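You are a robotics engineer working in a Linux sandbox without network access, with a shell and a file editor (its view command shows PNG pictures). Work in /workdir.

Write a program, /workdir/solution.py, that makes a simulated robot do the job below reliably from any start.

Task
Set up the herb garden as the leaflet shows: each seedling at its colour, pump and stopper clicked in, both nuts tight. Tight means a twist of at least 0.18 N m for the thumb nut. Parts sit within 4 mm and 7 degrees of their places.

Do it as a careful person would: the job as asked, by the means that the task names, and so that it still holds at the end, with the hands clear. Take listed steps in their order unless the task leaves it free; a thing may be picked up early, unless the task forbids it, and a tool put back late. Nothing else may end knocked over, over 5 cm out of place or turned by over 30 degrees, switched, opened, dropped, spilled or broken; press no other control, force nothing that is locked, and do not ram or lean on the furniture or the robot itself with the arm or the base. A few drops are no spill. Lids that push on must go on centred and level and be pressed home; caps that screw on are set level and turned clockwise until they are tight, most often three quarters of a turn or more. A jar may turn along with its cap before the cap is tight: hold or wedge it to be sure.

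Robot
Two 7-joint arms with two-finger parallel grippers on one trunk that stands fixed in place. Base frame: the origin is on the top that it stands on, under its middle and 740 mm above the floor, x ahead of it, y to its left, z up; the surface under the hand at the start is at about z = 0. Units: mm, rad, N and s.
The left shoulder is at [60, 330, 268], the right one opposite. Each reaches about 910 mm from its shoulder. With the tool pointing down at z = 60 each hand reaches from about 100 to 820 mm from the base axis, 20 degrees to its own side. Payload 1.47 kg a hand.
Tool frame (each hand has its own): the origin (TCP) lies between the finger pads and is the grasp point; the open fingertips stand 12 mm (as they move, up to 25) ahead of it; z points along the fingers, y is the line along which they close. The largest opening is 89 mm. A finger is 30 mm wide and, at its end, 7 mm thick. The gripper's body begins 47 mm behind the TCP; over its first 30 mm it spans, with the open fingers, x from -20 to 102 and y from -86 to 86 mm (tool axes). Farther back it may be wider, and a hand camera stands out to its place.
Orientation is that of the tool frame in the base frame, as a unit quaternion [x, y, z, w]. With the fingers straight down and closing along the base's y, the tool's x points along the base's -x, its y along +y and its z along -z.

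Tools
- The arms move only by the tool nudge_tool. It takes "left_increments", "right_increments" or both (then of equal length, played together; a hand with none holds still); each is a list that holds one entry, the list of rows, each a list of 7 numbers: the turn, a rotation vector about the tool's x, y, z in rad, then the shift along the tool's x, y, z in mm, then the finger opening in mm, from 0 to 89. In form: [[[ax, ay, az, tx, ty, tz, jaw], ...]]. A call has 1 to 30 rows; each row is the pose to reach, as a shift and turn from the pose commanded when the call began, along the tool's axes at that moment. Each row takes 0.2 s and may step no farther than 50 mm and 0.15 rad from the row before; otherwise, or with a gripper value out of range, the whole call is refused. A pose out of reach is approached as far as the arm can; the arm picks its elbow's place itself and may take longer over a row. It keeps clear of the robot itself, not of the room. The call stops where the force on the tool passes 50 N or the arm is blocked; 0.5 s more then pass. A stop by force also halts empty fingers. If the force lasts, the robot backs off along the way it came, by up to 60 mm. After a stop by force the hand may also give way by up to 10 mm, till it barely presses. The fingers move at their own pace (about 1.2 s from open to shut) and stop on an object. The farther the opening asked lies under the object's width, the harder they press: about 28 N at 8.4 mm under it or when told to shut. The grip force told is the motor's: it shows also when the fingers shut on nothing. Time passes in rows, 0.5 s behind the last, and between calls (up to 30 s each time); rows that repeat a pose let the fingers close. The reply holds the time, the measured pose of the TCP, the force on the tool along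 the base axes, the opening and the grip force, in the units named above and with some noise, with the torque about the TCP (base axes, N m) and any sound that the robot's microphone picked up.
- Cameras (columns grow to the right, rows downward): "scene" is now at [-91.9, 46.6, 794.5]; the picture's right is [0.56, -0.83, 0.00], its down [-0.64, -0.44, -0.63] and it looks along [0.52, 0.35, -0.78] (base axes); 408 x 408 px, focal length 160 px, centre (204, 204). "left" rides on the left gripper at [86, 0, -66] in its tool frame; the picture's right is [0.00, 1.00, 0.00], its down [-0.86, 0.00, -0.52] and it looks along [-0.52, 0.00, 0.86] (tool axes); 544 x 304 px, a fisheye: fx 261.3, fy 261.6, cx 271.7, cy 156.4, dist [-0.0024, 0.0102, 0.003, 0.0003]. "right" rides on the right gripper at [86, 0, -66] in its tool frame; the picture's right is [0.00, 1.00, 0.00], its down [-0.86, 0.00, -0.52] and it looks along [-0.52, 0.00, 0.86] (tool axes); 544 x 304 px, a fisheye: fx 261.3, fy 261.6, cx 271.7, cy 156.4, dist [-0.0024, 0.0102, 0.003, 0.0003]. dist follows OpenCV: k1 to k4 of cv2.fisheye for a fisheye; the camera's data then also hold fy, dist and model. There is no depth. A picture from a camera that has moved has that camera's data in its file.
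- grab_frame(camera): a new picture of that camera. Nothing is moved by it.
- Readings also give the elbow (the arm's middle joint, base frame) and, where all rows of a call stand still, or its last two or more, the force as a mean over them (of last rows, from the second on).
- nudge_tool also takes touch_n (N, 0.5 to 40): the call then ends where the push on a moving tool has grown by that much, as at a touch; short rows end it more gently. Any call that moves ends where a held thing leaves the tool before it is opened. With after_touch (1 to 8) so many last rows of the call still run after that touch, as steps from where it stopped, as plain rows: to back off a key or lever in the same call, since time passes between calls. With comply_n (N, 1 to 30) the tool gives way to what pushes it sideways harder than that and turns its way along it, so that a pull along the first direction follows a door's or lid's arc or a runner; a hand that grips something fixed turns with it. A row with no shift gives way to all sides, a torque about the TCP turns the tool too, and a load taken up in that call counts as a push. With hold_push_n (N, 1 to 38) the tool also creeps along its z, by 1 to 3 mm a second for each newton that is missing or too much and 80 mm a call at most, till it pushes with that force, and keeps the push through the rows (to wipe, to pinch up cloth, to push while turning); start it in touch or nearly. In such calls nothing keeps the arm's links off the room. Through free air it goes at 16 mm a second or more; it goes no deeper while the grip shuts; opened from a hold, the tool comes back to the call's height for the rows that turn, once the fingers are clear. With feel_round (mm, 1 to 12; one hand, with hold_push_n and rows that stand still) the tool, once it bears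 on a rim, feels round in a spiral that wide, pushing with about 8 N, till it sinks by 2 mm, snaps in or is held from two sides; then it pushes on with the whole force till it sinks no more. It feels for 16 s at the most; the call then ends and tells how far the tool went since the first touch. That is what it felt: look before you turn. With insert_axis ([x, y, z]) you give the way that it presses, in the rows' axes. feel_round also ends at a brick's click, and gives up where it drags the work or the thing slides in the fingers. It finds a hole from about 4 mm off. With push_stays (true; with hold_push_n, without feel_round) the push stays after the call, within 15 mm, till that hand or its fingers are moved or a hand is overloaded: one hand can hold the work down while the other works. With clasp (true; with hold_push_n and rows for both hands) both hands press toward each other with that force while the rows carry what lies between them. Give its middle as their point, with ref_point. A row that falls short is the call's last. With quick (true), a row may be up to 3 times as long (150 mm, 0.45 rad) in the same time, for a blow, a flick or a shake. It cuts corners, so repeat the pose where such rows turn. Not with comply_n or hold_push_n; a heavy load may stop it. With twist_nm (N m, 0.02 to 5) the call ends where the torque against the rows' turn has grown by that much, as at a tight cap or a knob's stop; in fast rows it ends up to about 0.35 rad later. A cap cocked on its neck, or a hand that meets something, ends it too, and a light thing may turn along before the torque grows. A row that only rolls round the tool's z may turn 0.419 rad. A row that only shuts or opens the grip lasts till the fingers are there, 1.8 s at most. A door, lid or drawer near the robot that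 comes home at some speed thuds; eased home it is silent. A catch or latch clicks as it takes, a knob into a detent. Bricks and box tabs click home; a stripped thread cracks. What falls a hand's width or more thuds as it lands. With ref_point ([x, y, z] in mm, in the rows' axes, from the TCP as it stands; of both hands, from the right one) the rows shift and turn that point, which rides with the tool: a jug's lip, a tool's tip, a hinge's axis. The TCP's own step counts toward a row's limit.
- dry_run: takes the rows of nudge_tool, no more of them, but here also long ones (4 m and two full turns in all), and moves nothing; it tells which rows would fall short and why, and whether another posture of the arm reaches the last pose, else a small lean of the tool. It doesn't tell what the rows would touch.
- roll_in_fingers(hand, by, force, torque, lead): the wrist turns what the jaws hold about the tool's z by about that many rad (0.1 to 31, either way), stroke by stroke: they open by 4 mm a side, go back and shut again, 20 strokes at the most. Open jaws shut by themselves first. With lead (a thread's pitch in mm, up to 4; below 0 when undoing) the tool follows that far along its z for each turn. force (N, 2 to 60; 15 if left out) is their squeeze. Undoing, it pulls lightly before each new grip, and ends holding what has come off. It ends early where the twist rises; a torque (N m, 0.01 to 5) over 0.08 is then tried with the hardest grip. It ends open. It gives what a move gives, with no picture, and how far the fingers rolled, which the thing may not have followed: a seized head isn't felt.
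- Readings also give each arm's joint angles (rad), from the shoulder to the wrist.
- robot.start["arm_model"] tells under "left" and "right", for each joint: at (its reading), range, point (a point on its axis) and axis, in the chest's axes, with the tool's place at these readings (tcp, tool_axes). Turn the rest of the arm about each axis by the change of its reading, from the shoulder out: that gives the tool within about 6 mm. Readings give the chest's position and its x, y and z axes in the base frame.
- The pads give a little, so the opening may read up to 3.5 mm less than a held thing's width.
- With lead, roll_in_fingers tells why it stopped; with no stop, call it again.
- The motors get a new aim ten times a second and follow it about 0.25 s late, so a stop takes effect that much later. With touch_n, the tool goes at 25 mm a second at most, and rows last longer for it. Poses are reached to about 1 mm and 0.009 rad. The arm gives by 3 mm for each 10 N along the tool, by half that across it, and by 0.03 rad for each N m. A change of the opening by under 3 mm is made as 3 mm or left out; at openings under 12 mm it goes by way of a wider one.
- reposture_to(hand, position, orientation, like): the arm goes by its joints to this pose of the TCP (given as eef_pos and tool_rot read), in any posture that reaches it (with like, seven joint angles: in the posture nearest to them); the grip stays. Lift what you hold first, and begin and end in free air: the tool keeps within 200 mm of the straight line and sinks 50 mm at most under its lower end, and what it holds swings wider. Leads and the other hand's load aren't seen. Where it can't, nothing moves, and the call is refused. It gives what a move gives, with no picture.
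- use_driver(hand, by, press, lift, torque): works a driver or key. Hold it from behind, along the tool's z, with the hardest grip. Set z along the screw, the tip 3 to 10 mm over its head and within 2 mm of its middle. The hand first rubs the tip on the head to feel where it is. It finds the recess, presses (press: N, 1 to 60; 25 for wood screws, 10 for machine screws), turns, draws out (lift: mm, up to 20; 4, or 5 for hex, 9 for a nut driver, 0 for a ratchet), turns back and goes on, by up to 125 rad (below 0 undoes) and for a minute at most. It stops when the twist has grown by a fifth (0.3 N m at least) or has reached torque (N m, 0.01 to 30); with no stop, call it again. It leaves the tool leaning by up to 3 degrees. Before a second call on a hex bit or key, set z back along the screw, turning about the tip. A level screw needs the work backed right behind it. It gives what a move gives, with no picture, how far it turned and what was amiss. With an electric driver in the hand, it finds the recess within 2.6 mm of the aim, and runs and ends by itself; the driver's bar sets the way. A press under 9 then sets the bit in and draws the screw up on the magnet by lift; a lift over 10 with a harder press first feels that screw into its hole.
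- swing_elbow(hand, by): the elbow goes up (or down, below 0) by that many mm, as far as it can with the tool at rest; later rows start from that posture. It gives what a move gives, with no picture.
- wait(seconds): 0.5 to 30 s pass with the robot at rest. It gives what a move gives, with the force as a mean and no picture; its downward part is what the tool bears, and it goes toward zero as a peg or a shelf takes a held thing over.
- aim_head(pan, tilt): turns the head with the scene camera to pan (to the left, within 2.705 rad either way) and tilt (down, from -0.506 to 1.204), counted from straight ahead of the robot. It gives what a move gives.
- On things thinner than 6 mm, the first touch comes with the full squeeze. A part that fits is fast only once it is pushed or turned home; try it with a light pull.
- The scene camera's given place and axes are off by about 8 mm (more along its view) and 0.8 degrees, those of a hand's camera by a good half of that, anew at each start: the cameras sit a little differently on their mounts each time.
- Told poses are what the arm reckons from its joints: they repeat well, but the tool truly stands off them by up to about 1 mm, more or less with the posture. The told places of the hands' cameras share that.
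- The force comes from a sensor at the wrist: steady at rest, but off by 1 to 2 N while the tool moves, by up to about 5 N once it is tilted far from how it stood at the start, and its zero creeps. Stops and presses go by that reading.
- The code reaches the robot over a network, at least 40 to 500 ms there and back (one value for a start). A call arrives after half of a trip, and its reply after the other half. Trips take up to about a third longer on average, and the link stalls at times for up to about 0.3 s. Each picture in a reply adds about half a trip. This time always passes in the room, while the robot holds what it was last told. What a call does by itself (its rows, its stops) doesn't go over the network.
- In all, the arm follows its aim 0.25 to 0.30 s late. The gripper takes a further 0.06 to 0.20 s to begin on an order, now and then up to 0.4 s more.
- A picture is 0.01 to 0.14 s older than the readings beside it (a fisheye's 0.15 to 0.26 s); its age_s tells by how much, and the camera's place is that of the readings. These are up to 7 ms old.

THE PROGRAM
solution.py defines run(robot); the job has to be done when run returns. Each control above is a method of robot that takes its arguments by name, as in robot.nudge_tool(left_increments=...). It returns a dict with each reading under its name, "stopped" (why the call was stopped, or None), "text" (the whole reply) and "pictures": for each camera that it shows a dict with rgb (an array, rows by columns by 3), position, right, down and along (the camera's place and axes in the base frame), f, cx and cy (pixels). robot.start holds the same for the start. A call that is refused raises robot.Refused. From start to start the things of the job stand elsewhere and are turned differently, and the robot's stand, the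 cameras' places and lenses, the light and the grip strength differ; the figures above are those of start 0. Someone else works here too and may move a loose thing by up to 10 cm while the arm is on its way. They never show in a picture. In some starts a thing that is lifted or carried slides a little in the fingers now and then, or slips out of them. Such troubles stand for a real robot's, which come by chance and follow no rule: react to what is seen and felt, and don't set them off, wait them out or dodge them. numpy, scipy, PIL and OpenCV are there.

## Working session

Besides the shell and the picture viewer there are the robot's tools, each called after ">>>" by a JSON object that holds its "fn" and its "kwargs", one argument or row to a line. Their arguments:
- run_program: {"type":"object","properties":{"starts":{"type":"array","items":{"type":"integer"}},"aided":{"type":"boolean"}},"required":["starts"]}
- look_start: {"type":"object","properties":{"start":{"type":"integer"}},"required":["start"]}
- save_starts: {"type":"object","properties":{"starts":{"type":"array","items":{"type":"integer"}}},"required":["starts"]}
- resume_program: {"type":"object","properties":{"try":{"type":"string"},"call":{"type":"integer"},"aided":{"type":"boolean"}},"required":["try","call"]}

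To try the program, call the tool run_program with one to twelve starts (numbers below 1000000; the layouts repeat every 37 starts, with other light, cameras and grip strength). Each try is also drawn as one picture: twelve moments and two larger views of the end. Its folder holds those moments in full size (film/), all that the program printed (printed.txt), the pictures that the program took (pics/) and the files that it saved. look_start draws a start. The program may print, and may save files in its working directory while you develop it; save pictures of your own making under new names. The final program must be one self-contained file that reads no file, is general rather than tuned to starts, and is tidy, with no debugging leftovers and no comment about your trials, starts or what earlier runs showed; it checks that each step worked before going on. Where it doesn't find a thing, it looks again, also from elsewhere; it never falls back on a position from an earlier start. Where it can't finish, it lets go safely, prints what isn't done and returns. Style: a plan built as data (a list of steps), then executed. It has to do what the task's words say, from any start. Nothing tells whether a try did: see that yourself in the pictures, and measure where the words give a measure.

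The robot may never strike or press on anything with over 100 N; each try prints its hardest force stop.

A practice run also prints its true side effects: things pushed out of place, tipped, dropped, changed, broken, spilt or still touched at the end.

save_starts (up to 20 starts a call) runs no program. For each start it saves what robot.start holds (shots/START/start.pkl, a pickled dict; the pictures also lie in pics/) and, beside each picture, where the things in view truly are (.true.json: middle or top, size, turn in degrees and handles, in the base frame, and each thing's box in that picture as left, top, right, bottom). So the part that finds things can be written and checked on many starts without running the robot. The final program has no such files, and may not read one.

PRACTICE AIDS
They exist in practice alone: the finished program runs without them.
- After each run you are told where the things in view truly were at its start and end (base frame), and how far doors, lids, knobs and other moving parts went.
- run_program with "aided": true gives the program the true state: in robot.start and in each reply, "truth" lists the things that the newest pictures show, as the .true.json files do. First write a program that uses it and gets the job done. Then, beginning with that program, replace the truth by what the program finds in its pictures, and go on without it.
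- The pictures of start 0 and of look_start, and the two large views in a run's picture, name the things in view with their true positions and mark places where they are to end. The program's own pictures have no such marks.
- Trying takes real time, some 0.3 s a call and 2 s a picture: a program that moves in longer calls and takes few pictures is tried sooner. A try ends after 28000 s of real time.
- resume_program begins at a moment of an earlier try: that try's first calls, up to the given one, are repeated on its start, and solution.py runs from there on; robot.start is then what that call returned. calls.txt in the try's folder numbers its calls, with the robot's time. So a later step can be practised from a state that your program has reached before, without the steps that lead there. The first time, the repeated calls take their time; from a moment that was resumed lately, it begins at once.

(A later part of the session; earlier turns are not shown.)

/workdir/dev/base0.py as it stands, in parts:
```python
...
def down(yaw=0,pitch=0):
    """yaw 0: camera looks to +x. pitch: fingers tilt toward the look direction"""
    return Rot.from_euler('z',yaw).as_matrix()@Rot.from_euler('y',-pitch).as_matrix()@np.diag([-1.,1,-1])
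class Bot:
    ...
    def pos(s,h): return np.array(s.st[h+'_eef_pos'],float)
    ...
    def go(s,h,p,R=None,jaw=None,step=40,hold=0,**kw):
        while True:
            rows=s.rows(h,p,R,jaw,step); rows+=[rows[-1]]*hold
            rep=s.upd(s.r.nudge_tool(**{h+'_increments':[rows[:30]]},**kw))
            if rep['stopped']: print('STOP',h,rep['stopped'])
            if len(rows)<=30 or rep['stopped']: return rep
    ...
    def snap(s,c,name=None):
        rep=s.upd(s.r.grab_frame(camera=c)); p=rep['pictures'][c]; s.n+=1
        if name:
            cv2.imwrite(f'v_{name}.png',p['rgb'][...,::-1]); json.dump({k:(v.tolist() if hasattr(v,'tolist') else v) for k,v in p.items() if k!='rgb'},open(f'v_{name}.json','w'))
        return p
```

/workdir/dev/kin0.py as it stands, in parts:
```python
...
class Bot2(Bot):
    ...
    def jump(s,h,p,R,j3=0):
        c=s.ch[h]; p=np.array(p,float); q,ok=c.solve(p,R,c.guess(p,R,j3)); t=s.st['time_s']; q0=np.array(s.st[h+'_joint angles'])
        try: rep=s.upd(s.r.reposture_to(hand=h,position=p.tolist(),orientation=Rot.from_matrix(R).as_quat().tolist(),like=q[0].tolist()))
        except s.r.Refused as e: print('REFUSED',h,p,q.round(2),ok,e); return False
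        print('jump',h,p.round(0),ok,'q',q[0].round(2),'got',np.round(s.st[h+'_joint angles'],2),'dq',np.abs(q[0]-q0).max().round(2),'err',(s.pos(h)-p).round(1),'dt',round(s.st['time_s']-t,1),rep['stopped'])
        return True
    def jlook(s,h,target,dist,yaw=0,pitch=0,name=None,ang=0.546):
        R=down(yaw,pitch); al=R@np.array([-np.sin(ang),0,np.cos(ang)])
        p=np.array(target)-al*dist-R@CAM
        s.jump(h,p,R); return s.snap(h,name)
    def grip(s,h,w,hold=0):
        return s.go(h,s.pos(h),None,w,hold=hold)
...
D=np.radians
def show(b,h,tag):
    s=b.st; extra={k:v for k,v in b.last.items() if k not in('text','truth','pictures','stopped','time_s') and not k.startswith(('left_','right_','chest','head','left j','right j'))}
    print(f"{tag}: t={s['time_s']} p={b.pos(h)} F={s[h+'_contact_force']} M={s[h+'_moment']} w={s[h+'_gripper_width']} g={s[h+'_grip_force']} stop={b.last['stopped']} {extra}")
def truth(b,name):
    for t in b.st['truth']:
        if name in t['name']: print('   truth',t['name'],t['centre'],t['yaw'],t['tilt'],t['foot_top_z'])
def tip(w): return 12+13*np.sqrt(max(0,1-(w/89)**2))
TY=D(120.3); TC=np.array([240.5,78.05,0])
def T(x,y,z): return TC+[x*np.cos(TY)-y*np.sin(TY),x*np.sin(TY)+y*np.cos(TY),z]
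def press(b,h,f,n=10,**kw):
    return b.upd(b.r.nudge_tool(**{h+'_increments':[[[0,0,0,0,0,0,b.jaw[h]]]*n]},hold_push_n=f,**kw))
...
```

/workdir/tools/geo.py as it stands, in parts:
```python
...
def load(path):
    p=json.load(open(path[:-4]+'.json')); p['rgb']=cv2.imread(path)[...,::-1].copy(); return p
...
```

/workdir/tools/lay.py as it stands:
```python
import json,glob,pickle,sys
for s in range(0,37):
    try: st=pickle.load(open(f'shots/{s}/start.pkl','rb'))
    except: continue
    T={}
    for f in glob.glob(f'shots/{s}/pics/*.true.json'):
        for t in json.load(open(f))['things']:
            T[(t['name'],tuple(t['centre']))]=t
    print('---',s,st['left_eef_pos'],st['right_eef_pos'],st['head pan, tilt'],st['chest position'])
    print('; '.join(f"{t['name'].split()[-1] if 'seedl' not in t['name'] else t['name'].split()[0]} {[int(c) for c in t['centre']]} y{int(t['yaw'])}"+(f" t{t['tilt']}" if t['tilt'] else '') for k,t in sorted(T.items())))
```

View /workdir/start0/pics/000_scene.png

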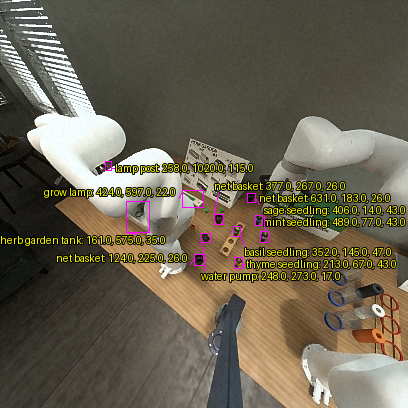

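```bash
cd /workdir && cat solution.py | tail -40; cat runs/008_start3/calls.txt | tail -12; ls runs/008_start3 runs/006_start3; cat tools/mont.py; python3 tools/lay.py | head -80
```

```text
    def grip(s,h,w,hold=0):
        return s.go(h,s.pos(h),None,w,hold=hold)
np.set_printoptions(suppress=True,precision=3,linewidth=200)
D=np.radians
def show(b,h,tag):
    s=b.st; extra={k:v for k,v in b.last.items() if k not in('text','truth','pictures','stopped','time_s') and not k.startswith(('left_','right_','chest','head','left j','right j'))}
    print(f"{tag}: t={s['time_s']} p={b.pos(h)} F={s[h+'_contact_force']} M={s[h+'_moment']} w={s[h+'_gripper_width']} g={s[h+'_grip_force']} stop={b.last['stopped']} {extra}")
def truth(b,name):
    for t in b.st['truth']:
        if name in t['name']: print('   truth',t['name'],t['centre'],t['yaw'],t['tilt'],t['foot_top_z'])
def tip(w): return 12+13*np.sqrt(max(0,1-(w/89)**2))
TY=D(120.3); TC=np.array([240.5,78.05,0])
def T(x,y,z): return TC+[x*np.cos(TY)-y*np.sin(TY),x*np.sin(TY)+y*np.cos(TY),z]
def press(b,h,f,n=10,**kw):
    return b.upd(b.r.nudge_tool(**{h+'_increments':[[[0,0,0,0,0,0,b.jaw[h]]]*n]},hold_push_n=f,**kw))
Z=np.array([0,0,1.])
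def run(robot):
    b=Bot2(robot); h='right'
    b.jump('left',[300,650,350],down(D(140)))
    a=np.array([np.cos(D(149)),np.sin(D(149)),0]); c=np.array([308,-150,17.])-4*a
    R=down(D(-31),D(35)); zt=R[:,2]; p=c-zt*13
    b.jump(h,[330,-150,250],R); b.grip(h,55)
    b.go(h,p-zt*60,R); b.go(h,p,R,step=15,touch_n=8); show(b,h,'at pump'); b.snap(h,'p0')
    b.grip(h,20); show(b,h,'grip'); b.snap(h,'p1'); rel=b.R(h).T@(c-b.pos(h))
    b.go(h,b.pos(h)+Z*200); show(b,h,'lift'); b.snap(h,'p2')
    R=down(D(216),D(-55)); p=np.array([308,-150,19.])-R@rel
    b.jump(h,p+Z*150,R); b.snap(h,'p3'); truth(b,'pump')
    b.go(h,p+Z*12,R); show(b,h,'over'); b.go(h,p-Z*6,R,step=2,touch_n=4); show(b,h,'down'); b.snap(h,'p4'); truth(b,'pump')
    b.grip(h,55); show(b,h,'open'); b.go(h,b.pos(h)+Z*120); b.snap(h,'p5'); truth(b,'pump')
    R=down(D(120)); b.jump(h,[308,-150,150],R); b.snap(h,'p6'); truth(b,'pump')
    c=np.array([t['centre'] for t in b.st['truth'] if 'pump' in t['name']][0]); c[2]=40
    b.go(h,c,R,step=20); b.snap(h,'p7'); b.grip(h,20); show(b,h,'grip'); b.snap(h,'p8')
    b.go(h,c+Z*200); R=down(TY); b.jump(h,T(120,0,240),R); b.go(h,T(120,0,75),R); b.go(h,T(120,0,62),R); b.snap(h,'p9'); show(b,h,'over')
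    b.go(h,T(120,0,35),R,step=2,touch_n=4); show(b,h,'touch'); b.snap(h,'p10'); truth(b,'pump')
    for f in(10,20,30,38):
        press(b,h,f); show(b,h,f'press{f}')
    b.snap(h,'p11'); truth(b,'pump')
    b.go(h,b.pos(h),R);show(b,h,'stay')
    b.grip(h,48); show(b,h,'open'); b.go(h,b.pos(h)+Z*120); b.snap(h,'p12'); truth(b,'pump'); truth(b,'tank')
    b.jump(h,[400,-300,330],down(D(90)))
28 48.0 s nudge_tool
29 48.3 s grab_frame
30 51.2 s nudge_tool
31 54.0 s nudge_tool
32 56.8 s nudge_tool
33 59.6 s nudge_tool
34 59.8 s grab_frame
35 61.0 s nudge_tool
36 63.2 s nudge_tool
37 64.8 s nudge_tool
38 65.0 s grab_frame
39 67.1 s reposture_to
runs/006_start3:
calls.txt
film
film.png
pics
printed.txt
solution.py
v_bask_1.json
v_bask_1.png
v_bask_2.json
v_bask_2.png
v_deck_1.json
v_deck_1.png
v_deck_2.json
v_deck_2.png
v_deck_3.json
v_deck_3.png
v_deck_4.json
v_deck_4.png
v_deck_5.json
v_deck_5.png
v_lamp_a.json
v_lamp_a.png
v_lamp_all.json
v_lamp_all.png
v_lamp_b.json
v_lamp_b.png
v_lamp_b2.json
v_lamp_b2.png
v_mint_1.json
v_mint_1.png
v_nut_1.json
v_nut_1.png
v_nut_2.json
v_nut_2.png
v_post_1.json
v_post_1.png
v_post_2.json
v_post_2.png
v_post_3.json
v_post_3.png
v_pump_1.json
v_pump_1.png
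v_pump_2.json
v_pump_2.png
v_pump_3.json
v_pump_3.png
v_rack_1.json
v_rack_1.png
v_rack_2.json
v_rack_2.png
v_sage_1.json
v_sage_1.png
v_sage_2.json
v_sage_2.png
v_stop_1.json
v_stop_1.png
v_tank_a.json
v_tank_a.png
v_tank_a2.json
v_tank_a2.png
v_tank_a3.json
v_tank_a3.png
v_tank_all.json
v_tank_all.png
v_tank_b.json
v_tank_b.png
v_tank_b2.json
v_tank_b2.png
v_tank_b3.json
v_tank_b3.png

runs/008_start3:
calls.txt
film
film.png
pics
printed.txt
solution.py
v_p0.json
v_p0.png
v_p1.json
v_p1.png
v_p10.json
v_p10.png
v_p11.json
v_p11.png
v_p12.json
v_p12.png
v_p2.json
v_p2.png
v_p3.json
v_p3.png
v_p4.json
v_p4.png
v_p5.json
v_p5.png
v_p6.json
v_p6.png
v_p7.json
v_p7.png
v_p8.json
v_p8.png
v_p9.json
v_p9.png
import sys,cv2,numpy as np,os
# mont.py out scale cols [-r] files
a=sys.argv[1:]; out=a[0]; sc=float(a[1]); cols=int(a[2]); fs=a[3:]; rot=False
if fs[0]=='-r': rot=True; fs=fs[1:]
ims=[]
for f in fs:
    im=cv2.imread(f)
    if rot: im=im[::-1,::-1]
    im=cv2.resize(im,None,fx=sc,fy=sc,interpolation=cv2.INTER_CUBIC if sc>1 else cv2.INTER_AREA)
    cv2.putText(im,os.path.basename(f)[:-4],(4,14),0,0.5,(0,255,255),1); ims.append(im)
H=max(i.shape[0] for i in ims);W=max(i.shape[1] for i in ims)
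ims=[np.pad(i,((0,H-i.shape[0]),(0,W-i.shape[1]),(0,0))) for i in ims]
while len(ims)%cols: ims.append(ims[0]*0)
cv2.imwrite(out,np.vstack([np.hstack(ims[i:i+cols]) for i in range(0,len(ims),cols)]))
--- 0 [68.1, 730.4, 306.9] [389.8, 39.4, 336.0] [0.6, 0.892] [-0.0, -0.1, 267.9]
basil [352, 145, 47] y-90; lamp [424, 597, 22] y-92; tank [161, 575, 35] y91; post [206, 983, 115] y-55; post [258, 1020, 115] y-55; mint [489, 77, 43] y-167; basket [124, 225, 26] y-143; basket [349, 465, 26] y-6; basket [377, 267, 26] y-20; basket [631, 183, 26] y172; deck [344, 875, 26] y2; sage [406, 14, 43] y127; nut [404, 367, 10] y96; nut [459, 290, 10] y-168; thyme [213, 67, 43] y-91; pump [248, 273, 17] y-116 t90
--- 1 [374.6, 112.7, 332.4] [336.9, -199.0, 351.8] [0.258, 1.192] [0.0, -0.1, 267.9]
basil [302, -305, 47] y-90; lamp [397, 90, 22] y-93; tank [135, 178, 35] y0; post [97, 562, 115] y-121; post [151, 529, 115] y-121; mint [445, -287, 43] y8; basket [226, -413, 26] y170; basket [256, -13, 26] y162; basket [400, -206, 26] y-150; basket [407, -410, 26] y-52; deck [417, 460, 26] y8; sage [181, -236, 43] y160; nut [331, -150, 10] y-102; nut [400, -128, 10] y-159; thyme [109, -223, 43] y-21; pump [112, -158, 17] y37 t90
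--- 2 [354.1, 167.6, 335.0] [381.9, -86.4, 291.5] [0.478, 1.077] [0.1, -0.0, 267.9]
basil [360, -155, 47] y-91; lamp [452, 280, 22] y99; tank [297, 259, 35] y-97; post [149, 682, 115] y-61; post [205, 713, 115] y-61; mint [498, -197, 43] y-147; basket [134, -43, 26] y179; basket [235, -62, 26] y-10; basket [333, -259, 26] y-3; basket [544, -100, 26] y-3; deck [386, 560, 26] y-7; sage [306, -154, 47] y-91; nut [401, 36, 10] y-113; nut [557, -20, 10] y93; thyme [252, -153, 47] y-91; pump [254, 22, 23] y-58
--- 3 [389.0, 44.8, 284.4] [478.4, -390.6, 290.3] [0.042, 1.114] [0.2, 0.1, 267.9]
basil [352, -355, 47] y-90; lamp [434, 89, 22] y-90; tank [241, 78, 35] y120; post [352, 450, 115] y-85; post [416, 456, 115] y-85; mint [515, -468, 43] y132; basket [58, -195, 26] y-93; basket [168, -217, 26] y27; basket [394, -471, 26] y-167; basket [580, -257, 26] y104; deck [346, 347, 26] y1; sage [292, -257, 43] y125; nut [397, -159, 10] y-21; nut [480, -142, 10] y-75; thyme [244, -355, 47] y-90; pump [308, -150, 17] y-31 t90
--- 4 [448.3, 491.6, 278.3] [489.9, 14.0, 275.1] [0.689, 1.037] [0.1, 0.1, 268.0]
basil [524, 101, 43] y-52; lamp [444, 444, 22] y-96; tank [202, 543, 35] y13; post [265, 892, 115] y-95; post [328, 886, 115] y-95; mint [412, 45, 47] y-90; basket [330, 174, 26] y142; basket [356, 319, 26] y135; basket [536, 173, 26] y47; basket [612, 151, 26] y2; deck [463, 775, 26] y0; sage [304, 46, 47] y-90; nut [396, 194, 10] y-9; nut [461, 169, 10] y173; thyme [142, 82, 43] y-152; pump [243, 137, 17] y-4 t90
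--- 5 [437.1, 152.2, 275.9] [421.6, -191.6, 305.6] [0.295, 1.166] [0.2, 0.1, 268.0]
basil [407, -222, 47] y-89; lamp [466, 155, 22] y-87; tank [251, 175, 35] y64; post [211, 600, 115] y-85; post [274, 606, 115] y-85; mint [415, -305, 43] y157; basket [159, -73, 26] y-159; basket [217, -372, 26] y-86; basket [532, -95, 26] y110; basket [630, -130, 26] y78; deck [349, 491, 26] y0; sage [353, -223, 47] y-89; nut [315, -75, 10] y-16; nut [423, -61, 10] y-124; thyme [264, -186, 43] y-116; pump [49, -95, 17] y55 t90
--- 6 [462.2, -19.8, 329.4] [374.2, -531.4, 297.6] [-0.241, 1.014] [-0.0, -0.1, 268.0]
basil [776, -487, 43] y-115; lamp [486, -71, 22] y-47; tank [272, -234, 35] y-53; post [138, 146, 115] y-49; post [186, 188, 115] y-49; mint [847, -376, 43] y-109; basket [469, -474, 26] y144; basket [486, -577, 26] y-95; basket [576, -352, 26] y-71; basket [670, -574, 26] y-162; deck [216, 80, 26] y46; sage [674, -465, 47] y-45; nut [636, -289, 10] y-104; nut [673, -230, 10] y63; thyme [636, -503, 47] y-45; pump [519, -387, 17] y130 t90
--- 7 [393.5, 242.0, 311.5] [365.8, -139.6, 350.5] [0.412, 1.063] [-0.0, 0.1, 268.1]
basil [380, -263, 43] y-55; lamp [440, 267, 22] y-97; tank [291, 267, 35] y-91; post [290, 673, 115] y-78; post [352, 687, 115] y-78; mint [406, -155, 47] y-90; basket [79, 136, 26] y-58; basket [312, -78, 26] y-162; basket [518, -15, 26] y76; basket [596, -100, 26] y-156; deck [148, 541, 23] y-173 t4; sage [298, -155, 47] y-90; nut [375, -19, 10] y-87; nut [426, -29, 10] y9; thyme [113, -68, 43] y150; pump [223, 10, 17] y140 t90
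--- 8 [410.9, 212.6, 316.0] [425.3, -182.0, 257.3] [0.396, 1.08] [0.0, -0.0, 268.1]
basil [352, -205, 47] y-90; lamp [412, 190, 22] y-93; tank [251, 241, 35] y-79; post [236, 653, 115] y-115; post [294, 626, 115] y-115; mint [546, -239, 43] y105; basket [134, 12, 26] y104; basket [167, -157, 26] y53; basket [350, -82, 26] y-74; basket [437, -39, 26] y131; deck [341, 501, 26] y-1; sage [298, -205, 47] y-90; nut [341, 3, 10] y-59; nut [583, -114, 10] y-25; thyme [287, -121, 43] y84; pump [193, -79, 17] y-24 t90
--- 9 [389.6, 441.0, 348.9] [389.6, 38.6, 277.3] [0.55, 1.124] [-0.0, -0.0, 268.0]
basil [338, -43, 43] y8; lamp [368, 400, 22] y-89; tank [251, 400, 35] y-87; post [215, 820, 115] y-64; post [273, 849, 115] y-64; mint [334, 88, 43] y-116; basket [-21, 132, 26] y162; basket [96, 210, 26] y155; basket [412, -104, 26] y-66; basket [462, 37, 26] y-151; deck [304, 677, 26] y174; sage [245, -72, 43] y-16; nut [336, 177, 10] y-174; nut [400, 153, 10] y84; thyme [81, -82, 43] y-110; pump [214, 125, 17] y27 t90
--- 10 [357.3, 160.7, 345.3] [447.5, -117.8, 278.0] [0.419, 1.155] [-0.1, 0.1, 267.9]
basil [309, -268, 43] y-173; lamp [416, 279, 22] y84; tank [276, 268, 35] y85; post [200, 672, 115] y-58; post [255, 706, 115] y-58; mint [398, -227, 43] y-88; basket [101, 56, 26] y-57; basket [383, -32, 26] y-31; basket [563, 36, 26] y132; basket [600, -49, 26] y93; deck [340, 557, 26] y-2; sage [128, -135, 43] y76; nut [431, 54, 10] y-1; nut [469, -168, 10] y-75; thyme [114, -79, 43] y97; pump [228, 10, 23] y-60
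--- 11 [442.8, 244.3, 306.9] [368.8, -131.4, 341.2] [0.351, 1.094] [-0.0, 0.1, 267.9]
basil [324, -162, 47] y-89; lamp [422, 294, 22] y88; tank [300, 230, 35] y-87; post [407, 685, 115] y-93; post [470, 681, 115] y-93; mint [493, -101, 43] y-169; basket [151, -36, 26] y151; basket [181, 220, 26] y69; basket [492, -235, 26] y86; basket [585, -62, 26] y71; deck [369, 571, 26] y-2; sage [366, -103, 43] y73; nut [400, -48, 10] y151; nut [458, -27, 10] y-47; thyme [56, -189, 43] y-37; pump [113, 54, 17] y-52 t90
--- 12 [324.0, 219.9, 362.9] [442.7, -134.8, 265.8] [0.382, 1.091] [0.1, -0.2, 268.1]
basil [352, -155, 47] y-90; lamp [445, 207, 22] y-90; tank [323, 248, 35] y-95; post [249, 681, 115] y-85; post [313, 687, 115] y-85; mint [500, -118, 43] y-149; basket [93, -111, 26] y-170; basket [259, -276, 26] y-63; basket [335, -62, 26] y178; basket [518, -256, 26] y133; deck [328, 541, 26] y174; sage [194, -89, 43] y-7; nut [426, -24, 10] y171; nut [573, -90, 10] y-75; thyme [244, -155, 47] y-90; pump [227, -19, 23] y-81
--- 13 [68.2, 730.1, 346.4] [462.2, 18.7, 310.8] [0.707, 1.047] [-0.1, 0.1, 268.1]
basil [477, 99, 43] y163; lamp [447, 543, 22] y-90; tank [198, 595, 35] y-157; post [337, 990, 115] y-87; post [401, 994, 115] y-87; mint [396, 50, 43] y168; basket [97, 198, 26] y-57; basket [159, 402, 26] y40; basket [334, 400, 26] y118; basket [431, 280, 26] y146; deck [247, 838, 26] y-13 t4; sage [300, 14, 43] y24; nut [345, 303, 10] y-10; nut [474, 188, 10] y-28; thyme [209, 33, 43] y77; pump [189, 294, 17] y25 t90
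--- 14 [405.1, 419.5, 263.3] [384.5, 76.3, 334.0] [0.845, 1.131] [0.0, -0.1, 268.1]
basil [402, 70, 43] y156; stopper [429, 343, 13] y-81; lamp [417, 586, 17] y103 t3; tank [117, 629, 35] y-156; post [171, 987, 115] y-104; mint [484, 151, 43] y-35; basket [97, 222, 26] y113; basket [307, 448, 26] y109; basket [435, 277, 26] y-19; basket [521, 248, 26] y56; deck [345, 846, 26] y1; sage [295, 129, 43] y-10; nut [337, 356, 10] y177; nut [508, 322, 10] y32; thyme [103, 65, 43] y79; pump [283, 377, 17] y77 t90
--- 15 [369.9, 127.6, 346.0] [396.6, -237.9, 276.8] [0.262, 1.159] [0.0, 0.1, 267.9]
basil [352, -255, 47] y-90; lamp [413, 170, 22] y-91; tank [304, 185, 35] y-89; post [329, 585, 115] y-115; post [387, 558, 115] y-115; mint [353, -340, 43] y48; basket [350, -161, 26] y-130; basket [440, -153, 26] y-59; basket [492, -312, 26] y67; basket [523, -179, 26] y153; deck [313, 447, 26] y-1; sage [184, -294, 43] y-92; nut [486, -76, 10] y-45; nut [593, -111, 10] y67; thyme [244, -255, 47] y-90; pump [189, -118, 17] y165 t90
--- 16 [347.7, 538.4, 366.6] [461.9, 30.8, 285.2] [0.627, 1.073] [0.1, -0.0, 268.1]
basil [381, 41, 47] y-88; lamp [447, 486, 22] y-87; tank [186, 540, 35] y166; post [265, 916, 115] y-112; post [324, 892, 115] y-112; mint [435, 43, 47] y-88; basket [132, 239, 26] y146; basket [273, 299, 26] y69; basket [362, 383, 26] y-67; basket [531, 43, 26] y-93; deck [395, 753, 25] y1 t3; sage [327, 40, 47] y-88; nut [340, 319, 10] y-59; nut [467, 193, 10] y-104; thyme [144, 29, 43] y-38; pump [179, 316, 17] y71 t90
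--- 17 [69.1, 730.3, 364.7] [462.2, 20.3, 298.6] [0.592, 1.052] [0.0, 0.1, 268.1]
basil [311, 162, 43] y102; lamp [372, 486, 22] y-89; tank [247, 517, 35] y-92; post [168, 935, 115] y-77; post [230, 950, 115] y-77; mint [385, 156, 43] y151; basket [38, 457, 26] y123; basket [461, 237, 26] y-38; basket [511, 143, 26] y-38; basket [562, 228, 26] y48; deck [105, 702, 12] y89; sage [248, 95, 47] y-90; nut [326, 226, 10] y-90; nut [477, 306, 10] y-98; thyme [288, -23, 43] y-167; pump [177, 239, 17] y-6 t90
--- 18 [406.5, 222.5, 320.6] [381.5, -88.2, 346.8] [0.351, 1.044] [0.1, 0.2, 268.0]
basil [357, -214, 43] y-82; lamp [430, 179, 22] y-90; tank [261, 274, 35] y100; post [356, 680, 115] y-98; post [419, 671, 115] y-98; mint [419, -231, 43] y-133; basket [204, -230, 26] y-118; basket [354, -15, 26] y-132; basket [513, -43, 26] y-85; basket [615, -107, 26] y-72; deck [362, 560, 26] y-5; sage [300, -139, 47] y-92; nut [330, 52, 10] y-112; nut [424, -46, 10] y-31; thyme [246, -137, 47] y-92; pump [95, 60, 17] y145 t90
--- 19 [374.4, 114.9, 355.9] [415.0, -206.1, 314.8] [0.297, 1.122] [-0.1, -0.1, 268.0]
basil [276, -207, 43] y-6; lamp [449, 151, 22] y-91; tank [316, 169, 35] y-84; post [305, 587, 115] y-119; post [361, 556, 115] y-119; mint [408, -224, 43] y-27; basket [129, 149, 26] y-21; basket [164, -154, 26] y143; basket [554, -181, 26] y75; basket [569, -256, 26] y-19; deck [391, 441, 26] y4; sage [204, -260, 43] y177; nut [336, -111, 10] y-74; nut [417, -108, 10] y-88; thyme [52, -103, 43] y152; pump [176, -30, 17] y-168 t90
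--- 20 [376.4, 108.3, 340.2] [420.2, -329.6, 273.9] [0.264, 1.091] [-0.2, -0.2, 267.9]
basil [307, -307, 43] y75; lamp [402, 158, 21] y-95 t13; tank [214, 145, 35] y-91; post [248, 588, 115] y-114; post [307, 562, 115] y-114; mint [521, -54, 43] y-133; basket [186, -339, 26] y-81; basket [449, -356, 26] y-17; basket [450, -109, 26] y33; basket [514, -277, 26] y163; deck [317, 446, 26] y-3; sage [267, -151, 43] y124; nut [345, -152, 10] y-55; nut [524, -114, 10] y23; thyme [141, -102, 43] y-137; pump [203, -138, 23] y-56
--- 21 [390.5, 336.0, 291.3] [382.6, -85.1, 329.9] [0.442, 1.098] [0.0, 0.1, 267.8]
basil [383, -153, 47] y-88; lamp [468, 243, 22] y84; tank [307, 261, 35] y-94; post [197, 663, 115] y-70; post [257, 686, 115] y-70; mint [437, -152, 47] y-88; basket [135, 59, 26] y56; basket [172, 197, 26] y119; basket [301, -246, 26] y-80; basket [378, -74, 26] y154; deck [405, 544, 26] y-3; sage [199, -198, 43] y-111; nut [333, 8, 10] y-108; nut [455, 13, 10] y67; thyme [112, -128, 43] y129; pump [178, -28, 17] y-83 t90
--- 22 [68.9, 730.3, 357.4] [389.2, 43.8, 285.8] [0.764, 1.007] [-0.2, 0.0, 268.0]
basil [292, 24, 43] y98; lamp [455, 576, 22] y-86; tank [128, 675, 35] y3; post [151, 949, 115] y-75; post [213, 965, 115] y-75; mint [512, 188, 47] y-93; basket [264, 362, 26] y119; basket [272, 465, 26] y-141; basket [362, 416, 26] y139; basket [489, 68, 26] y166; deck [420, 878, 26] y9; sage [323, 129, 43] y-172; nut [447, 283, 10] y154; nut [495, 357, 10] y-32; thyme [169, 170, 43] y5; pump [123, 439, 17] y24 t90
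--- 23 [447.1, 119.2, 283.5] [549.7, -330.2, 284.0] [0.29, 1.105] [-0.1, 0.0, 268.0]
basil [352, -205, 47] y-90; lamp [439, 201, 19] y81 t19; tank [130, 203, 35] y0; post [350, 655, 115] y-124; post [404, 620, 115] y-124; mint [348, -340, 43] y25; basket [167, 62, 26] y0; basket [258, -134, 26] y-104; basket [415, -97, 26] y173; basket [536, -197, 26] y6; deck [285, 490, 25] y12 t5; sage [455, -262, 43] y-179; nut [472, -37, 10] y-2; nut [490, -90, 10] y-148; thyme [146, -237, 43] y-88; pump [194, -103, 17] y-95 t90
--- 24 [421.9, 482.5, 290.0] [388.6, 51.1, 321.9] [0.689, 1.065] [-0.0, -0.1, 268.1]
basil [352, 45, 47] y-90; lamp [452, 499, 22] y-85; tank [159, 520, 35] y177; post [335, 903, 115] y-124; post [388, 867, 115] y-124; mint [587, 142, 43] y-42; basket [251, 142, 26] y-99; basket [255, 334, 26] y-54; basket [394, 137, 26] y-71; basket [476, 51, 26] y-97; deck [355, 750, 26] y0; sage [202, -15, 43] y-8; nut [376, 282, 10] y-3; nut [574, 204, 10] y11; thyme [79, 116, 43] y-49; pump [164, 258, 17] y28 t90
--- 25 [372.5, 120.5, 301.8] [452.9, -282.0, 259.1] [0.274, 1.1] [0.1, -0.1, 268.0]
basil [381, -284, 43] y62; lamp [435, 139, 22] y-89; tank [306, 163, 35] y-94; post [193, 588, 115] y-74; post [255, 605, 115] y-74; mint [512, -289, 43] y-13; basket [171, 217, 26] y145; basket [180, -70, 26] y24; basket [237, -153, 26] y-4; basket [616, -137, 26] y30; deck [377, 446, 26] y-176; sage [343, -349, 43] y46; nut [344, -101, 10] y80; nut [398, -128, 10] y-12; thyme [226, -344, 43] y-160; pump [105, -106, 17] y-63 t90
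--- 26 [476.0, 292.2, 261.4] [385.7, -64.6, 337.3] [0.332, 1.108] [0.1, 0.1, 268.0]
basil [311, -160, 47] y-90; lamp [390, 238, 22] y-90; tank [262, 265, 35] y-93; post [338, 658, 115] y-95; post [402, 653, 115] y-95; mint [377, -282, 43] y-71; basket [10, 192, 26] y-80; basket [59, -169, 26] y131; basket [242, -248, 26] y-151; basket [546, -127, 26] y127; deck [187, 527, 26] y-178; sage [208, -80, 43] y-177; nut [318, 37, 10] y35; nut [322, -26, 10] y-144; thyme [198, 4, 43] y105; pump [110, 145, 17] y-89 t90
--- 27 [377.3, 428.2, 327.8] [389.9, 36.4, 294.4] [0.695, 1.107] [-0.0, -0.0, 267.8]
basil [282, 66, 43] y125; lamp [413, 407, 22] y-90; tank [239, 395, 35] y-90; post [221, 823, 115] y-102; post [284, 810, 115] y-102; mint [353, 138, 43] y136; basket [-7, 122, 26] y-109; basket [207, -87, 26] y-97; basket [297, -77, 26] y172; basket [533, 55, 26] y6; deck [192, 663, 22] y175 t11; sage [248, -5, 47] y-90; nut [291, 179, 10] y86; nut [295, 125, 10] y-146; thyme [233, 121, 43] y-89; pump [121, 206, 17] y-97 t90
--- 28 [68.1, 730.2, 283.2] [389.1, 39.6, 330.1] [0.766, 1.08] [-0.1, 0.1, 267.9]
basil [352, 145, 47] y-90; lamp [410, 594, 22] y-95; tank [168, 634, 35] y-4; post [222, 977, 115] y-90; post [286, 976, 115] y-90; mint [521, 221, 43] y-48; basket [149, 79, 26] y-132; basket [185, 492, 26] y-108; basket [299, 513, 26] y161; basket [460, 67, 26] y-1; deck [375, 857, 26] y2; sage [351, 40, 43] y-15; nut [274, 306, 10] y-153; nut [352, 240, 10] y173; thyme [244, 145, 47] y-90; pump [212, 385, 17] y52 t90
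--- 29 [362.0, 149.5, 356.9] [425.8, -181.5, 282.0] [0.346, 1.187] [0.0, -0.1, 268.0]
basil [334, -94, 43] y108; lamp [391, 184, 22] y-89; tank [255, 232, 35] y-82; post [286, 658, 115] y-129; post [336, 618, 115] y-129; mint [354, -263, 43] y66; basket [32, -185, 26] y90; basket [120, 157, 26] y-168; basket [235, -336, 26] y1; basket [266, -124, 26] y31; deck [261, 504, 26] y-4; sage [235, -212, 47] y-95; nut [334, -14, 10] y87; nut [444, -110, 10] y-44; thyme [156, -95, 43] y5; pump [131, -20, 17] y-133 t90
--- 30 [318.7, -29.0, 365.5] [431.5, -473.9, 285.8] [0.063, 1.14] [-0.1, 0.1, 267.9]
basil [421, -463, 43] y-108; lamp [450, 90, 22] y86; tank [265, 73, 35] y-91; post [272, 478, 115] y-98; post [335, 469, 115] y-98; mint [446, -351, 47] y-88; basket [19, -119, 26] y127; basket [105, 84, 26] y-15; basket [265, -471, 26] y-133; basket [364, -185, 26] y15; deck [297, 347, 26] y2; sage [339, -476, 43] y143; nut [244, -268, 10] y128; nut [624, -267, 10] y-135; thyme [167, -402, 43] y-120; pump [238, -178, 23] y-99
--- 31 [406.1, 222.2, 322.1] [526.9, -87.6, 363.5] [0.356, 1.042] [0.0, -0.0, 268.1]
basil [375, 17, 43] y111; lamp [483, 245, 22] y-94; tank [330, 263, 35] y-89; post [376, 692, 115] y-115; post [434, 665, 115] y-115; mint [391, -251, 43] y-24; basket [134, 174, 26] y-101; basket [163, 34, 26] y82; basket [194, -254, 26] y-165; basket [596, -95, 26] y-4; deck [290, 546, 26] y-3; sage [298, -155, 47] y-90; nut [447, -69, 10] y-90; nut [463, -2, 10] y-104; thyme [244, -155, 47] y-90; pump [241, -16, 17] y-87 t90
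--- 32 [458.3, 261.8, 299.5] [376.8, -107.0, 314.6] [0.426, 1.201] [0.0, -0.1, 268.0]
basil [152, -109, 43] y-152; lamp [409, 205, 22] y-95; tank [231, 275, 35] y-97; post [240, 659, 115] y-81; post [303, 670, 115] y-81; mint [388, -150, 47] y-90; basket [247, -58, 26] y168; basket [325, 41, 26] y-167; basket [371, -262, 26] y0; basket [561, -79, 26] y-40; deck [280, 557, 26] y2; sage [280, -151, 47] y-90; nut [336, -74, 10] y158; nut [561, 11, 10] y79; thyme [97, -213, 43] y-67; pump [68, 103, 17] y-138 t90
--- 33 [462.4, -18.2, 293.4] [398.1, -520.3, 365.7] [-0.155, 1.028] [0.1, -0.1, 268.1]
basil [689, -351, 43] y106; lamp [480, -26, 22] y-42; tank [283, -191, 35] y-176; post [136, 165, 115] y-61; post [192, 197, 115] y-61; mint [804, -484, 43] y128; basket [378, -434, 26] y30; basket [450, -341, 26] y51; basket [560, -470, 26] y114; basket [776, -153, 26] y85; deck [216, 74, 26] y45; sage [749, -552, 43] y-70; nut [644, -171, 10] y-43; nut [658, -247, 10] y-147; thyme [445, -537, 43] y-95; pump [509, -411, 17] y-60 t90
--- 34 [346.0, 183.1, 335.4] [376.5, -106.6, 338.9] [0.152, 1.169] [0.1, 0.2, 268.2]
basil [161, -264, 43] y142; lamp [419, 26, 22] y-128; tank [392, 347, 35] y-52; post [649, 554, 115] y-125; post [702, 518, 115] y-125; mint [216, -195, 47] y-129; basket [-58, -113, 26] y-109; basket [261, 69, 26] y158; basket [289, 233, 26] y102; basket [334, -232, 26] y-35; deck [620, 368, 26] y-53; sage [61, -221, 43] y-28; nut [249, -32, 10] y-61; nut [260, -118, 10] y-33; thyme [-15, 141, 43] y94; pump [146, 86, 17] y51 t90
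--- 35 [68.4, 730.4, 290.9] [462.0, 24.9, 294.4] [0.737, 1.031] [-0.0, 0.0, 267.8]
basil [306, 9, 43] y74; stopper [395, 317, 13] y-158; lamp [463, 580, 22] y-90; tank [193, 579, 35] y27; post [385, 1018, 115] y-127; mint [406, 145, 47] y-90; basket [133, 229, 26] y-9; basket [210, 378, 26] y-124; basket [496, 135, 26] y-61; basket [593, 315, 26] y127; deck [174, 829, 24] y-173 t5; sage [341, 65, 43] y-84; nut [402, 370, 10] y-100; nut [461, 217, 10] y109; thyme [113, 154, 43] y87; pump [238, 288, 17] y65 t90
--- 36 [425.8, 322.1, 268.1] [388.9, -45.2, 297.0] [0.393, 1.107] [0.0, -0.1, 267.8]
basil [354, -137, 47] y-86; lamp [460, 288, 22] y-93; tank [298, 285, 35] y-82; post [326, 692, 115] y-92; post [390, 690, 115] y-92; mint [408, -133, 47] y-86; basket [179, 27, 26] y-40; basket [469, 55, 26] y-27; basket [476, -253, 26] y-82; basket [518, -99, 26] y133; deck [393, 587, 26] y-4; sage [174, -236, 43] y118; nut [254, 56, 10] y-163; nut [367, -23, 10] y92; thyme [46, -118, 43] y-143; pump [52, 140, 17] y76 t90
```

```bash
cd /workdir && d=runs/006_start3/v_ && python3 tools/mont.py pics/m.png 1 3 -r ${d}deck_1.png ${d}deck_3.png ${d}post_1.png ${d}lamp_all.png ${d}tank_all.png ${d}rack_1.png ${d}bask_1.png ${d}stop_1.png ${d}nut_1.png
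```

```text
(no output)
```

View /workdir/pics/m.png

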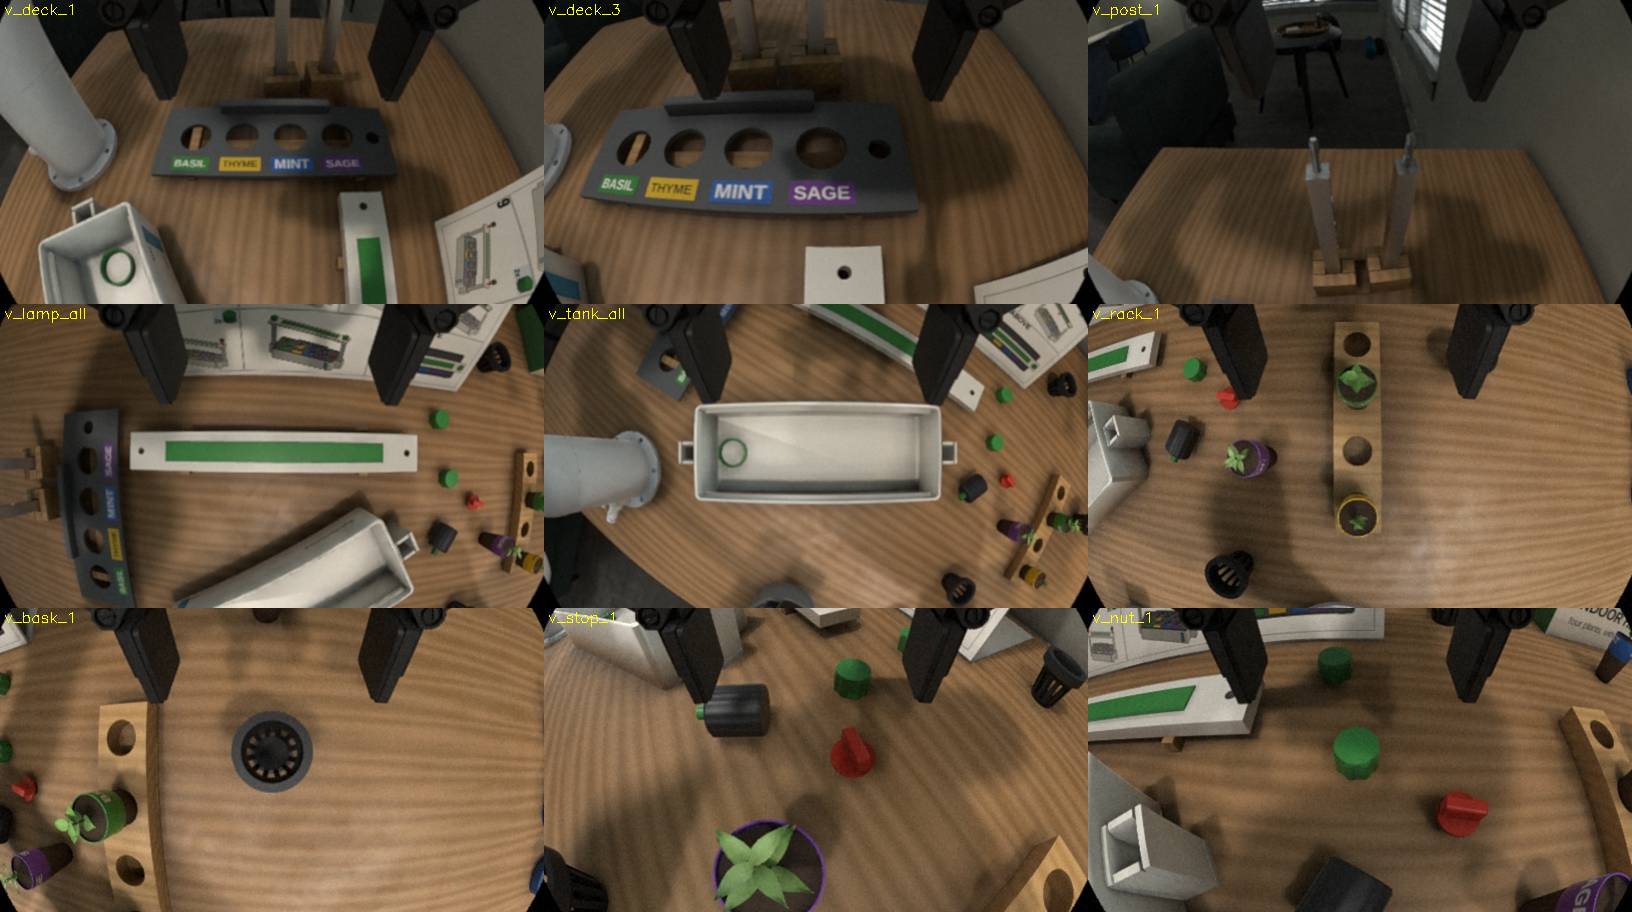

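```bash
cd /workdir && cat > dev/exp1.py <<'EOF'
def tr(b,name,k=0):
    return [t for t in b.st['truth'] if name in t['name']][k]
def Dk(x,y,z): 
    a=D(0.8); return np.array([346.3+x*np.cos(a)-y*np.sin(a),347.3+x*np.sin(a)+y*np.cos(a),14+z])
def run(robot):
    global TC,TY
    robot.start['arm_model']=pickle.load(open('/workdir/shots/3/start.pkl','rb'))['arm_model'] if 0 else ARM
    b=Bot2(robot); h='right'
    b.jlook(h,[241,80,40],330,D(210),D(0),'t0'); t=tr(b,'tank'); print(t); TC=np.array([*t['centre'][:2],0]); TY=D(t['yaw'])
    # deck
    R=down(D(180.8),D(-25)); w=12
    loc=np.array([-35,41.6,0]); zt=R[:,2]
    tipz=13.5
    zc=tipz+tip(w)*np.cos(D(25))+15*np.sin(D(25))
    p=Dk(-35,41.6,zc)
    b.jump(h,p-zt*200,R); b.grip(h,26); b.snap(h,'d0')
    b.go(h,p-zt*30,R,touch_n=10); b.go(h,p,R,step=10,touch_n=6); show(b,h,'at deck'); b.snap(h,'d1')
    b.grip(h,0); show(b,h,'grip'); b.go(h,p+Z*15,R,step=5,hold=2); show(b,h,'lift'); b.snap(h,'d2'); truth(b,'deck')
    b.go(h,p+[0,-30,60],R);b.go(h,p+[0,-30,290],R,hold=2); show(b,h,'lift'); b.snap(h,'d3'); truth(b,'deck')
    R=down(TY+np.pi,D(-25)); p=T(-35,41.6,58+zc)
    b.go(h,p+Z*220,R); b.go(h,p+Z*30,R,hold=2); b.snap(h,'d4'); truth(b,'deck'); show(b,h,'over')
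    b.go(h,p-Z*8,R,step=2,touch_n=4); show(b,h,'touch'); print('want',p); b.snap(h,'d5'); truth(b,'deck')
    b.grip(h,24); show(b,h,'open'); b.go(h,b.pos(h)+Z*200,hold=2); b.snap(h,'d6'); truth(b,'deck'); truth(b,'tank')
    # stopper
    R=down(D(77+180)); p=np.array([358,-212.6,13+25.])
    b.jump(h,p+Z*200,R); b.grip(h,30); b.go(h,p+Z*30,R,hold=2); b.snap(h,'s0'); b.go(h,p,R,step=10,touch_n=6); show(b,h,'at stopper')
    b.grip(h,0); show(b,h,'grip'); b.go(h,p+Z*150,R,hold=2); b.snap(h,'s1'); truth(b,'stopper')
    R=down(TY+np.pi); p=T(122,0,64-9.75+38)
    b.go(h,p+Z*100,R); b.go(h,p+Z*18,R,hold=2); b.snap(h,'s2'); b.go(h,p-Z*3,R,step=2,touch_n=4); show(b,h,'touch'); print('want',p)
    for f in(8,14,20,26,32,38):
        r=press(b,h,f); show(b,h,f'press{f}')
        if r.get('heard'): break
    b.snap(h,'s3'); b.go(h,b.pos(h),R); b.grip(h,30); b.go(h,b.pos(h)+Z*120,hold=2); b.snap(h,'s4'); truth(b,'stopper'); truth(b,'deck'); truth(b,'tank')
    # baskets
    for k,(c,x) in enumerate([((394,-470),-98),((58,-195),-40),((168,-217),18),((580,-257),76)]):
        bear=np.arctan2(c[1]+330,c[0]-60); R=down(bear+np.pi); p=np.array([*c,41.5+tip(47)])
        if k==1: R=down(D(0),D(0))
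        if not b.jump(h,p+Z*200,R): continue
        b.grip(h,62); b.go(h,p+Z*30,R,hold=2); b.snap(h,f'b{k}0'); b.go(h,p,R,step=10,touch_n=6); show(b,h,'at basket')
        b.grip(h,[45,43,30,45][k]); show(b,h,'grip'); b.go(h,p+Z*200,R,hold=2); b.snap(h,f'b{k}1'); truth(b,'basket')
        R=down(TY+np.pi/2*1); p=T(x,2,64-40.5+41.5+tip(47)); R=down(TY+np.pi)
        b.jump(h,p+Z*200,R); b.go(h,p+Z*50,R,hold=2); b.snap(h,f'b{k}2'); b.go(h,p-Z*3,R,step=4,touch_n=4); show(b,h,'touch'); print('want',p)
        b.grip(h,54); b.go(h,b.pos(h)+Z*120,hold=2); b.snap(h,f'b{k}3'); truth(b,'basket')
EOF
python3 - <<'EOF'
import pickle
s=pickle.load(open('/workdir/shots/3/start.pkl','rb'))
import json
open('/workdir/dev/arm3.py','w').write('ARM='+json.dumps(s['arm_model'],default=lambda o:o.tolist())+'\n')
print(s.keys())
EOF
cat dev/base0.py dev/kin0.py dev/arm3.py dev/exp1.py > solution.py
```

```text
dict_keys(['stopped', 'text', 'time_s', 'left_eef_pos', 'left_tool_rot', 'left_contact_force', 'left_moment', 'left_gripper_width', 'left_grip_force', 'left_joint angles', 'left_elbow', 'right_eef_pos', 'right_tool_rot', 'right_contact_force', 'right_moment', 'right_gripper_width', 'right_grip_force', 'right_joint angles', 'right_elbow', 'chest position', 'chest axes', 'head pan, tilt', 'pictures', 'arm_model'])
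```

>>> {"fn": "resume_program", "kwargs": {
  "try": "008_start3",
  "call": 39,
  "aided": true
}}

```text
start 3: the program crashed; ended at 64 s after 0 calls; force stops 1, the hardest at 50 N; side effects: none; picture: runs/009_start3/film.png
truly, at the start (base frame, mm): herb garden tank middle [241.0, 78.0, 35.0], turned 120.0 degrees; planting deck middle [346.0, 347.0, 26.0], turned 1.0 degrees; net basket middle [58.0, -195.0, 26.0], turned -93.0 degrees; basil seedling middle [352.0, -355.0, 47.0], turned -90.0 degrees; net basket middle [394.0, -471.0, 26.0], turned -167.0 degrees; thyme seedling middle [244.0, -355.0, 47.0], turned -90.0 degrees; net basket middle [168.0, -217.0, 26.0], turned 27.0 degrees; mint seedling middle [515.0, -468.0, 43.0], turned 132.0 degrees; net basket middle [580.0, -257.0, 26.0], turned 104.0 degrees; sage seedling middle [292.0, -257.0, 43.0], turned 125.0 degrees; lamp post middle [352.0, 450.0, 115.0], turned -85.0 degrees; lamp post middle [416.0, 456.0, 115.0], turned -85.0 degrees; grow lamp middle [434.0, 89.0, 22.0], turned -90.0 degrees; water pump middle [308.0, -150.0, 17.0], turned -31.0 degrees; thumb nut middle [480.0, -142.0, 10.0], turned -75.0 degrees; thumb nut middle [397.0, -159.0, 10.0], turned -21.0 degrees
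truly, at the end (base frame, mm): herb garden tank middle [242.0, 78.0, 35.0], turned 120.0 degrees; planting deck middle [346.0, 347.0, 26.0], turned 1.0 degrees; net basket middle [58.0, -195.0, 26.0], turned -93.0 degrees; basil seedling middle [352.0, -355.0, 47.0], turned -90.0 degrees; net basket middle [394.0, -471.0, 26.0], turned -167.0 degrees; thyme seedling middle [244.0, -355.0, 47.0], turned -90.0 degrees; net basket middle [168.0, -217.0, 26.0], turned 27.0 degrees; mint seedling middle [515.0, -468.0, 43.0], turned 132.0 degrees; net basket middle [580.0, -257.0, 26.0], turned 104.0 degrees; sage seedling middle [292.0, -257.0, 43.0], turned 125.0 degrees; lamp post middle [352.0, 450.0, 115.0], turned -85.0 degrees; lamp post middle [416.0, 456.0, 115.0], turned -85.0 degrees; grow lamp middle [434.0, 89.0, 22.0], turned -90.0 degrees; water pump middle [180.0, 184.0, 31.0], turned -141.0 degrees; thumb nut middle [480.0, -142.0, 10.0], turned -75.0 degrees; thumb nut middle [397.0, -159.0, 10.0], turned -21.0 degrees
          ~~~~~~~~~~~~~~^^^^^^^^^^^^^^^
  File "<frozen runpy>", line 294, in run_path
  File "<frozen runpy>", line 98, in _run_module_code
  File "<frozen runpy>", line 88, in _run_code
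  File "solution.py", line 120, in <module>
    ARM={"left": {"at": [0.56043, -0.14608, 0.14416, 2.0361, 0.02164, 1.24913, -2.44521], "range": [[-3.05433, 3.05433], [-2.02458, 2.05949], [-3.05433, 3.05433], [-0.05236, 3.15905], [-3.05433, 3.05433], [-1.65806, 3.10669], [-3.05433, 3.05433]], "point": [[60.0, 330.0, 0.0], [60.0, 330.0, 0.0], [23.9, 352.7, 289.9], [63.4, 318.9, 297.5], [330.5, 93.5, 263.0], [330.5, 93.5, 263.0], [388.9, 44.7, 166.1]], "axis": [[0.0, 0.0, -1.0], [0.5316, 0.847, 0.0], [0.1232, -0.0773, -0.9894], [0.6465, 0.7626, 0.0209], [-0.7281, 0.6086, 0.3153], [0.6414, 0.7672, 0.0004], [-0.001, 0.0003, 1.0]], "slides": [false, false, false, false, false, false, false], "tcp": [389.0, 44.7, 16.3], "tool_axes": [[-1.0, -0.0001, -0.001], [-0.0001, 1.0, -0.0003], [0.001, -0.0003, -1.0]]}, "right": {"at": [-1.04266, -0.28222, 0.79988, 2.05809, 0.20909, 1.28858, 2.81993], "range": [[-3.05433, 3.05433], [-2.02458, 2.05949], [-3.05433, 3.05433], [-0.05236, 3.15905], [-3.05433, 3.05433], [-1.65806, 3.10669], [-3.05433, 3.05433]], "point": [[60.0, -330.0, 0.0], [60.0, -330.0, 0.0], [18.9, -259.5, 281.4], [69.1, -270.9, 291.6], [406.3, -366.4, 269.2], [406.3, -366.4, 269.2], [478.4, -390.5, 172.2]], "axis": [[0.0, 0.0, 1.0], [0.8638, 0.5039, 0.0], [-0.1403, 0.2405, 0.9605], [0.2547, 0.9462, -0.1997], [0.9111, -0.304, -0.2782], [0.3164, 0.9486, -0.0004], [0.0002, -0.0005, -1.0]], "slides": [false, false, false, false, false, false, false], "tcp": [478.4, -390.6, 22.4], "tool_axes": [[-1.0, 0.0003, -0.0002], [0.0003, 1.0, -0.0005], [0.0002, -0.0005, -1.0]]}}
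                                                                                                                                                                                                                                                                                                                                                                                                                                                                                                                                                                                                                        ^^^^^
NameError: name 'false' is not defined. Did you mean: 'False'?
```

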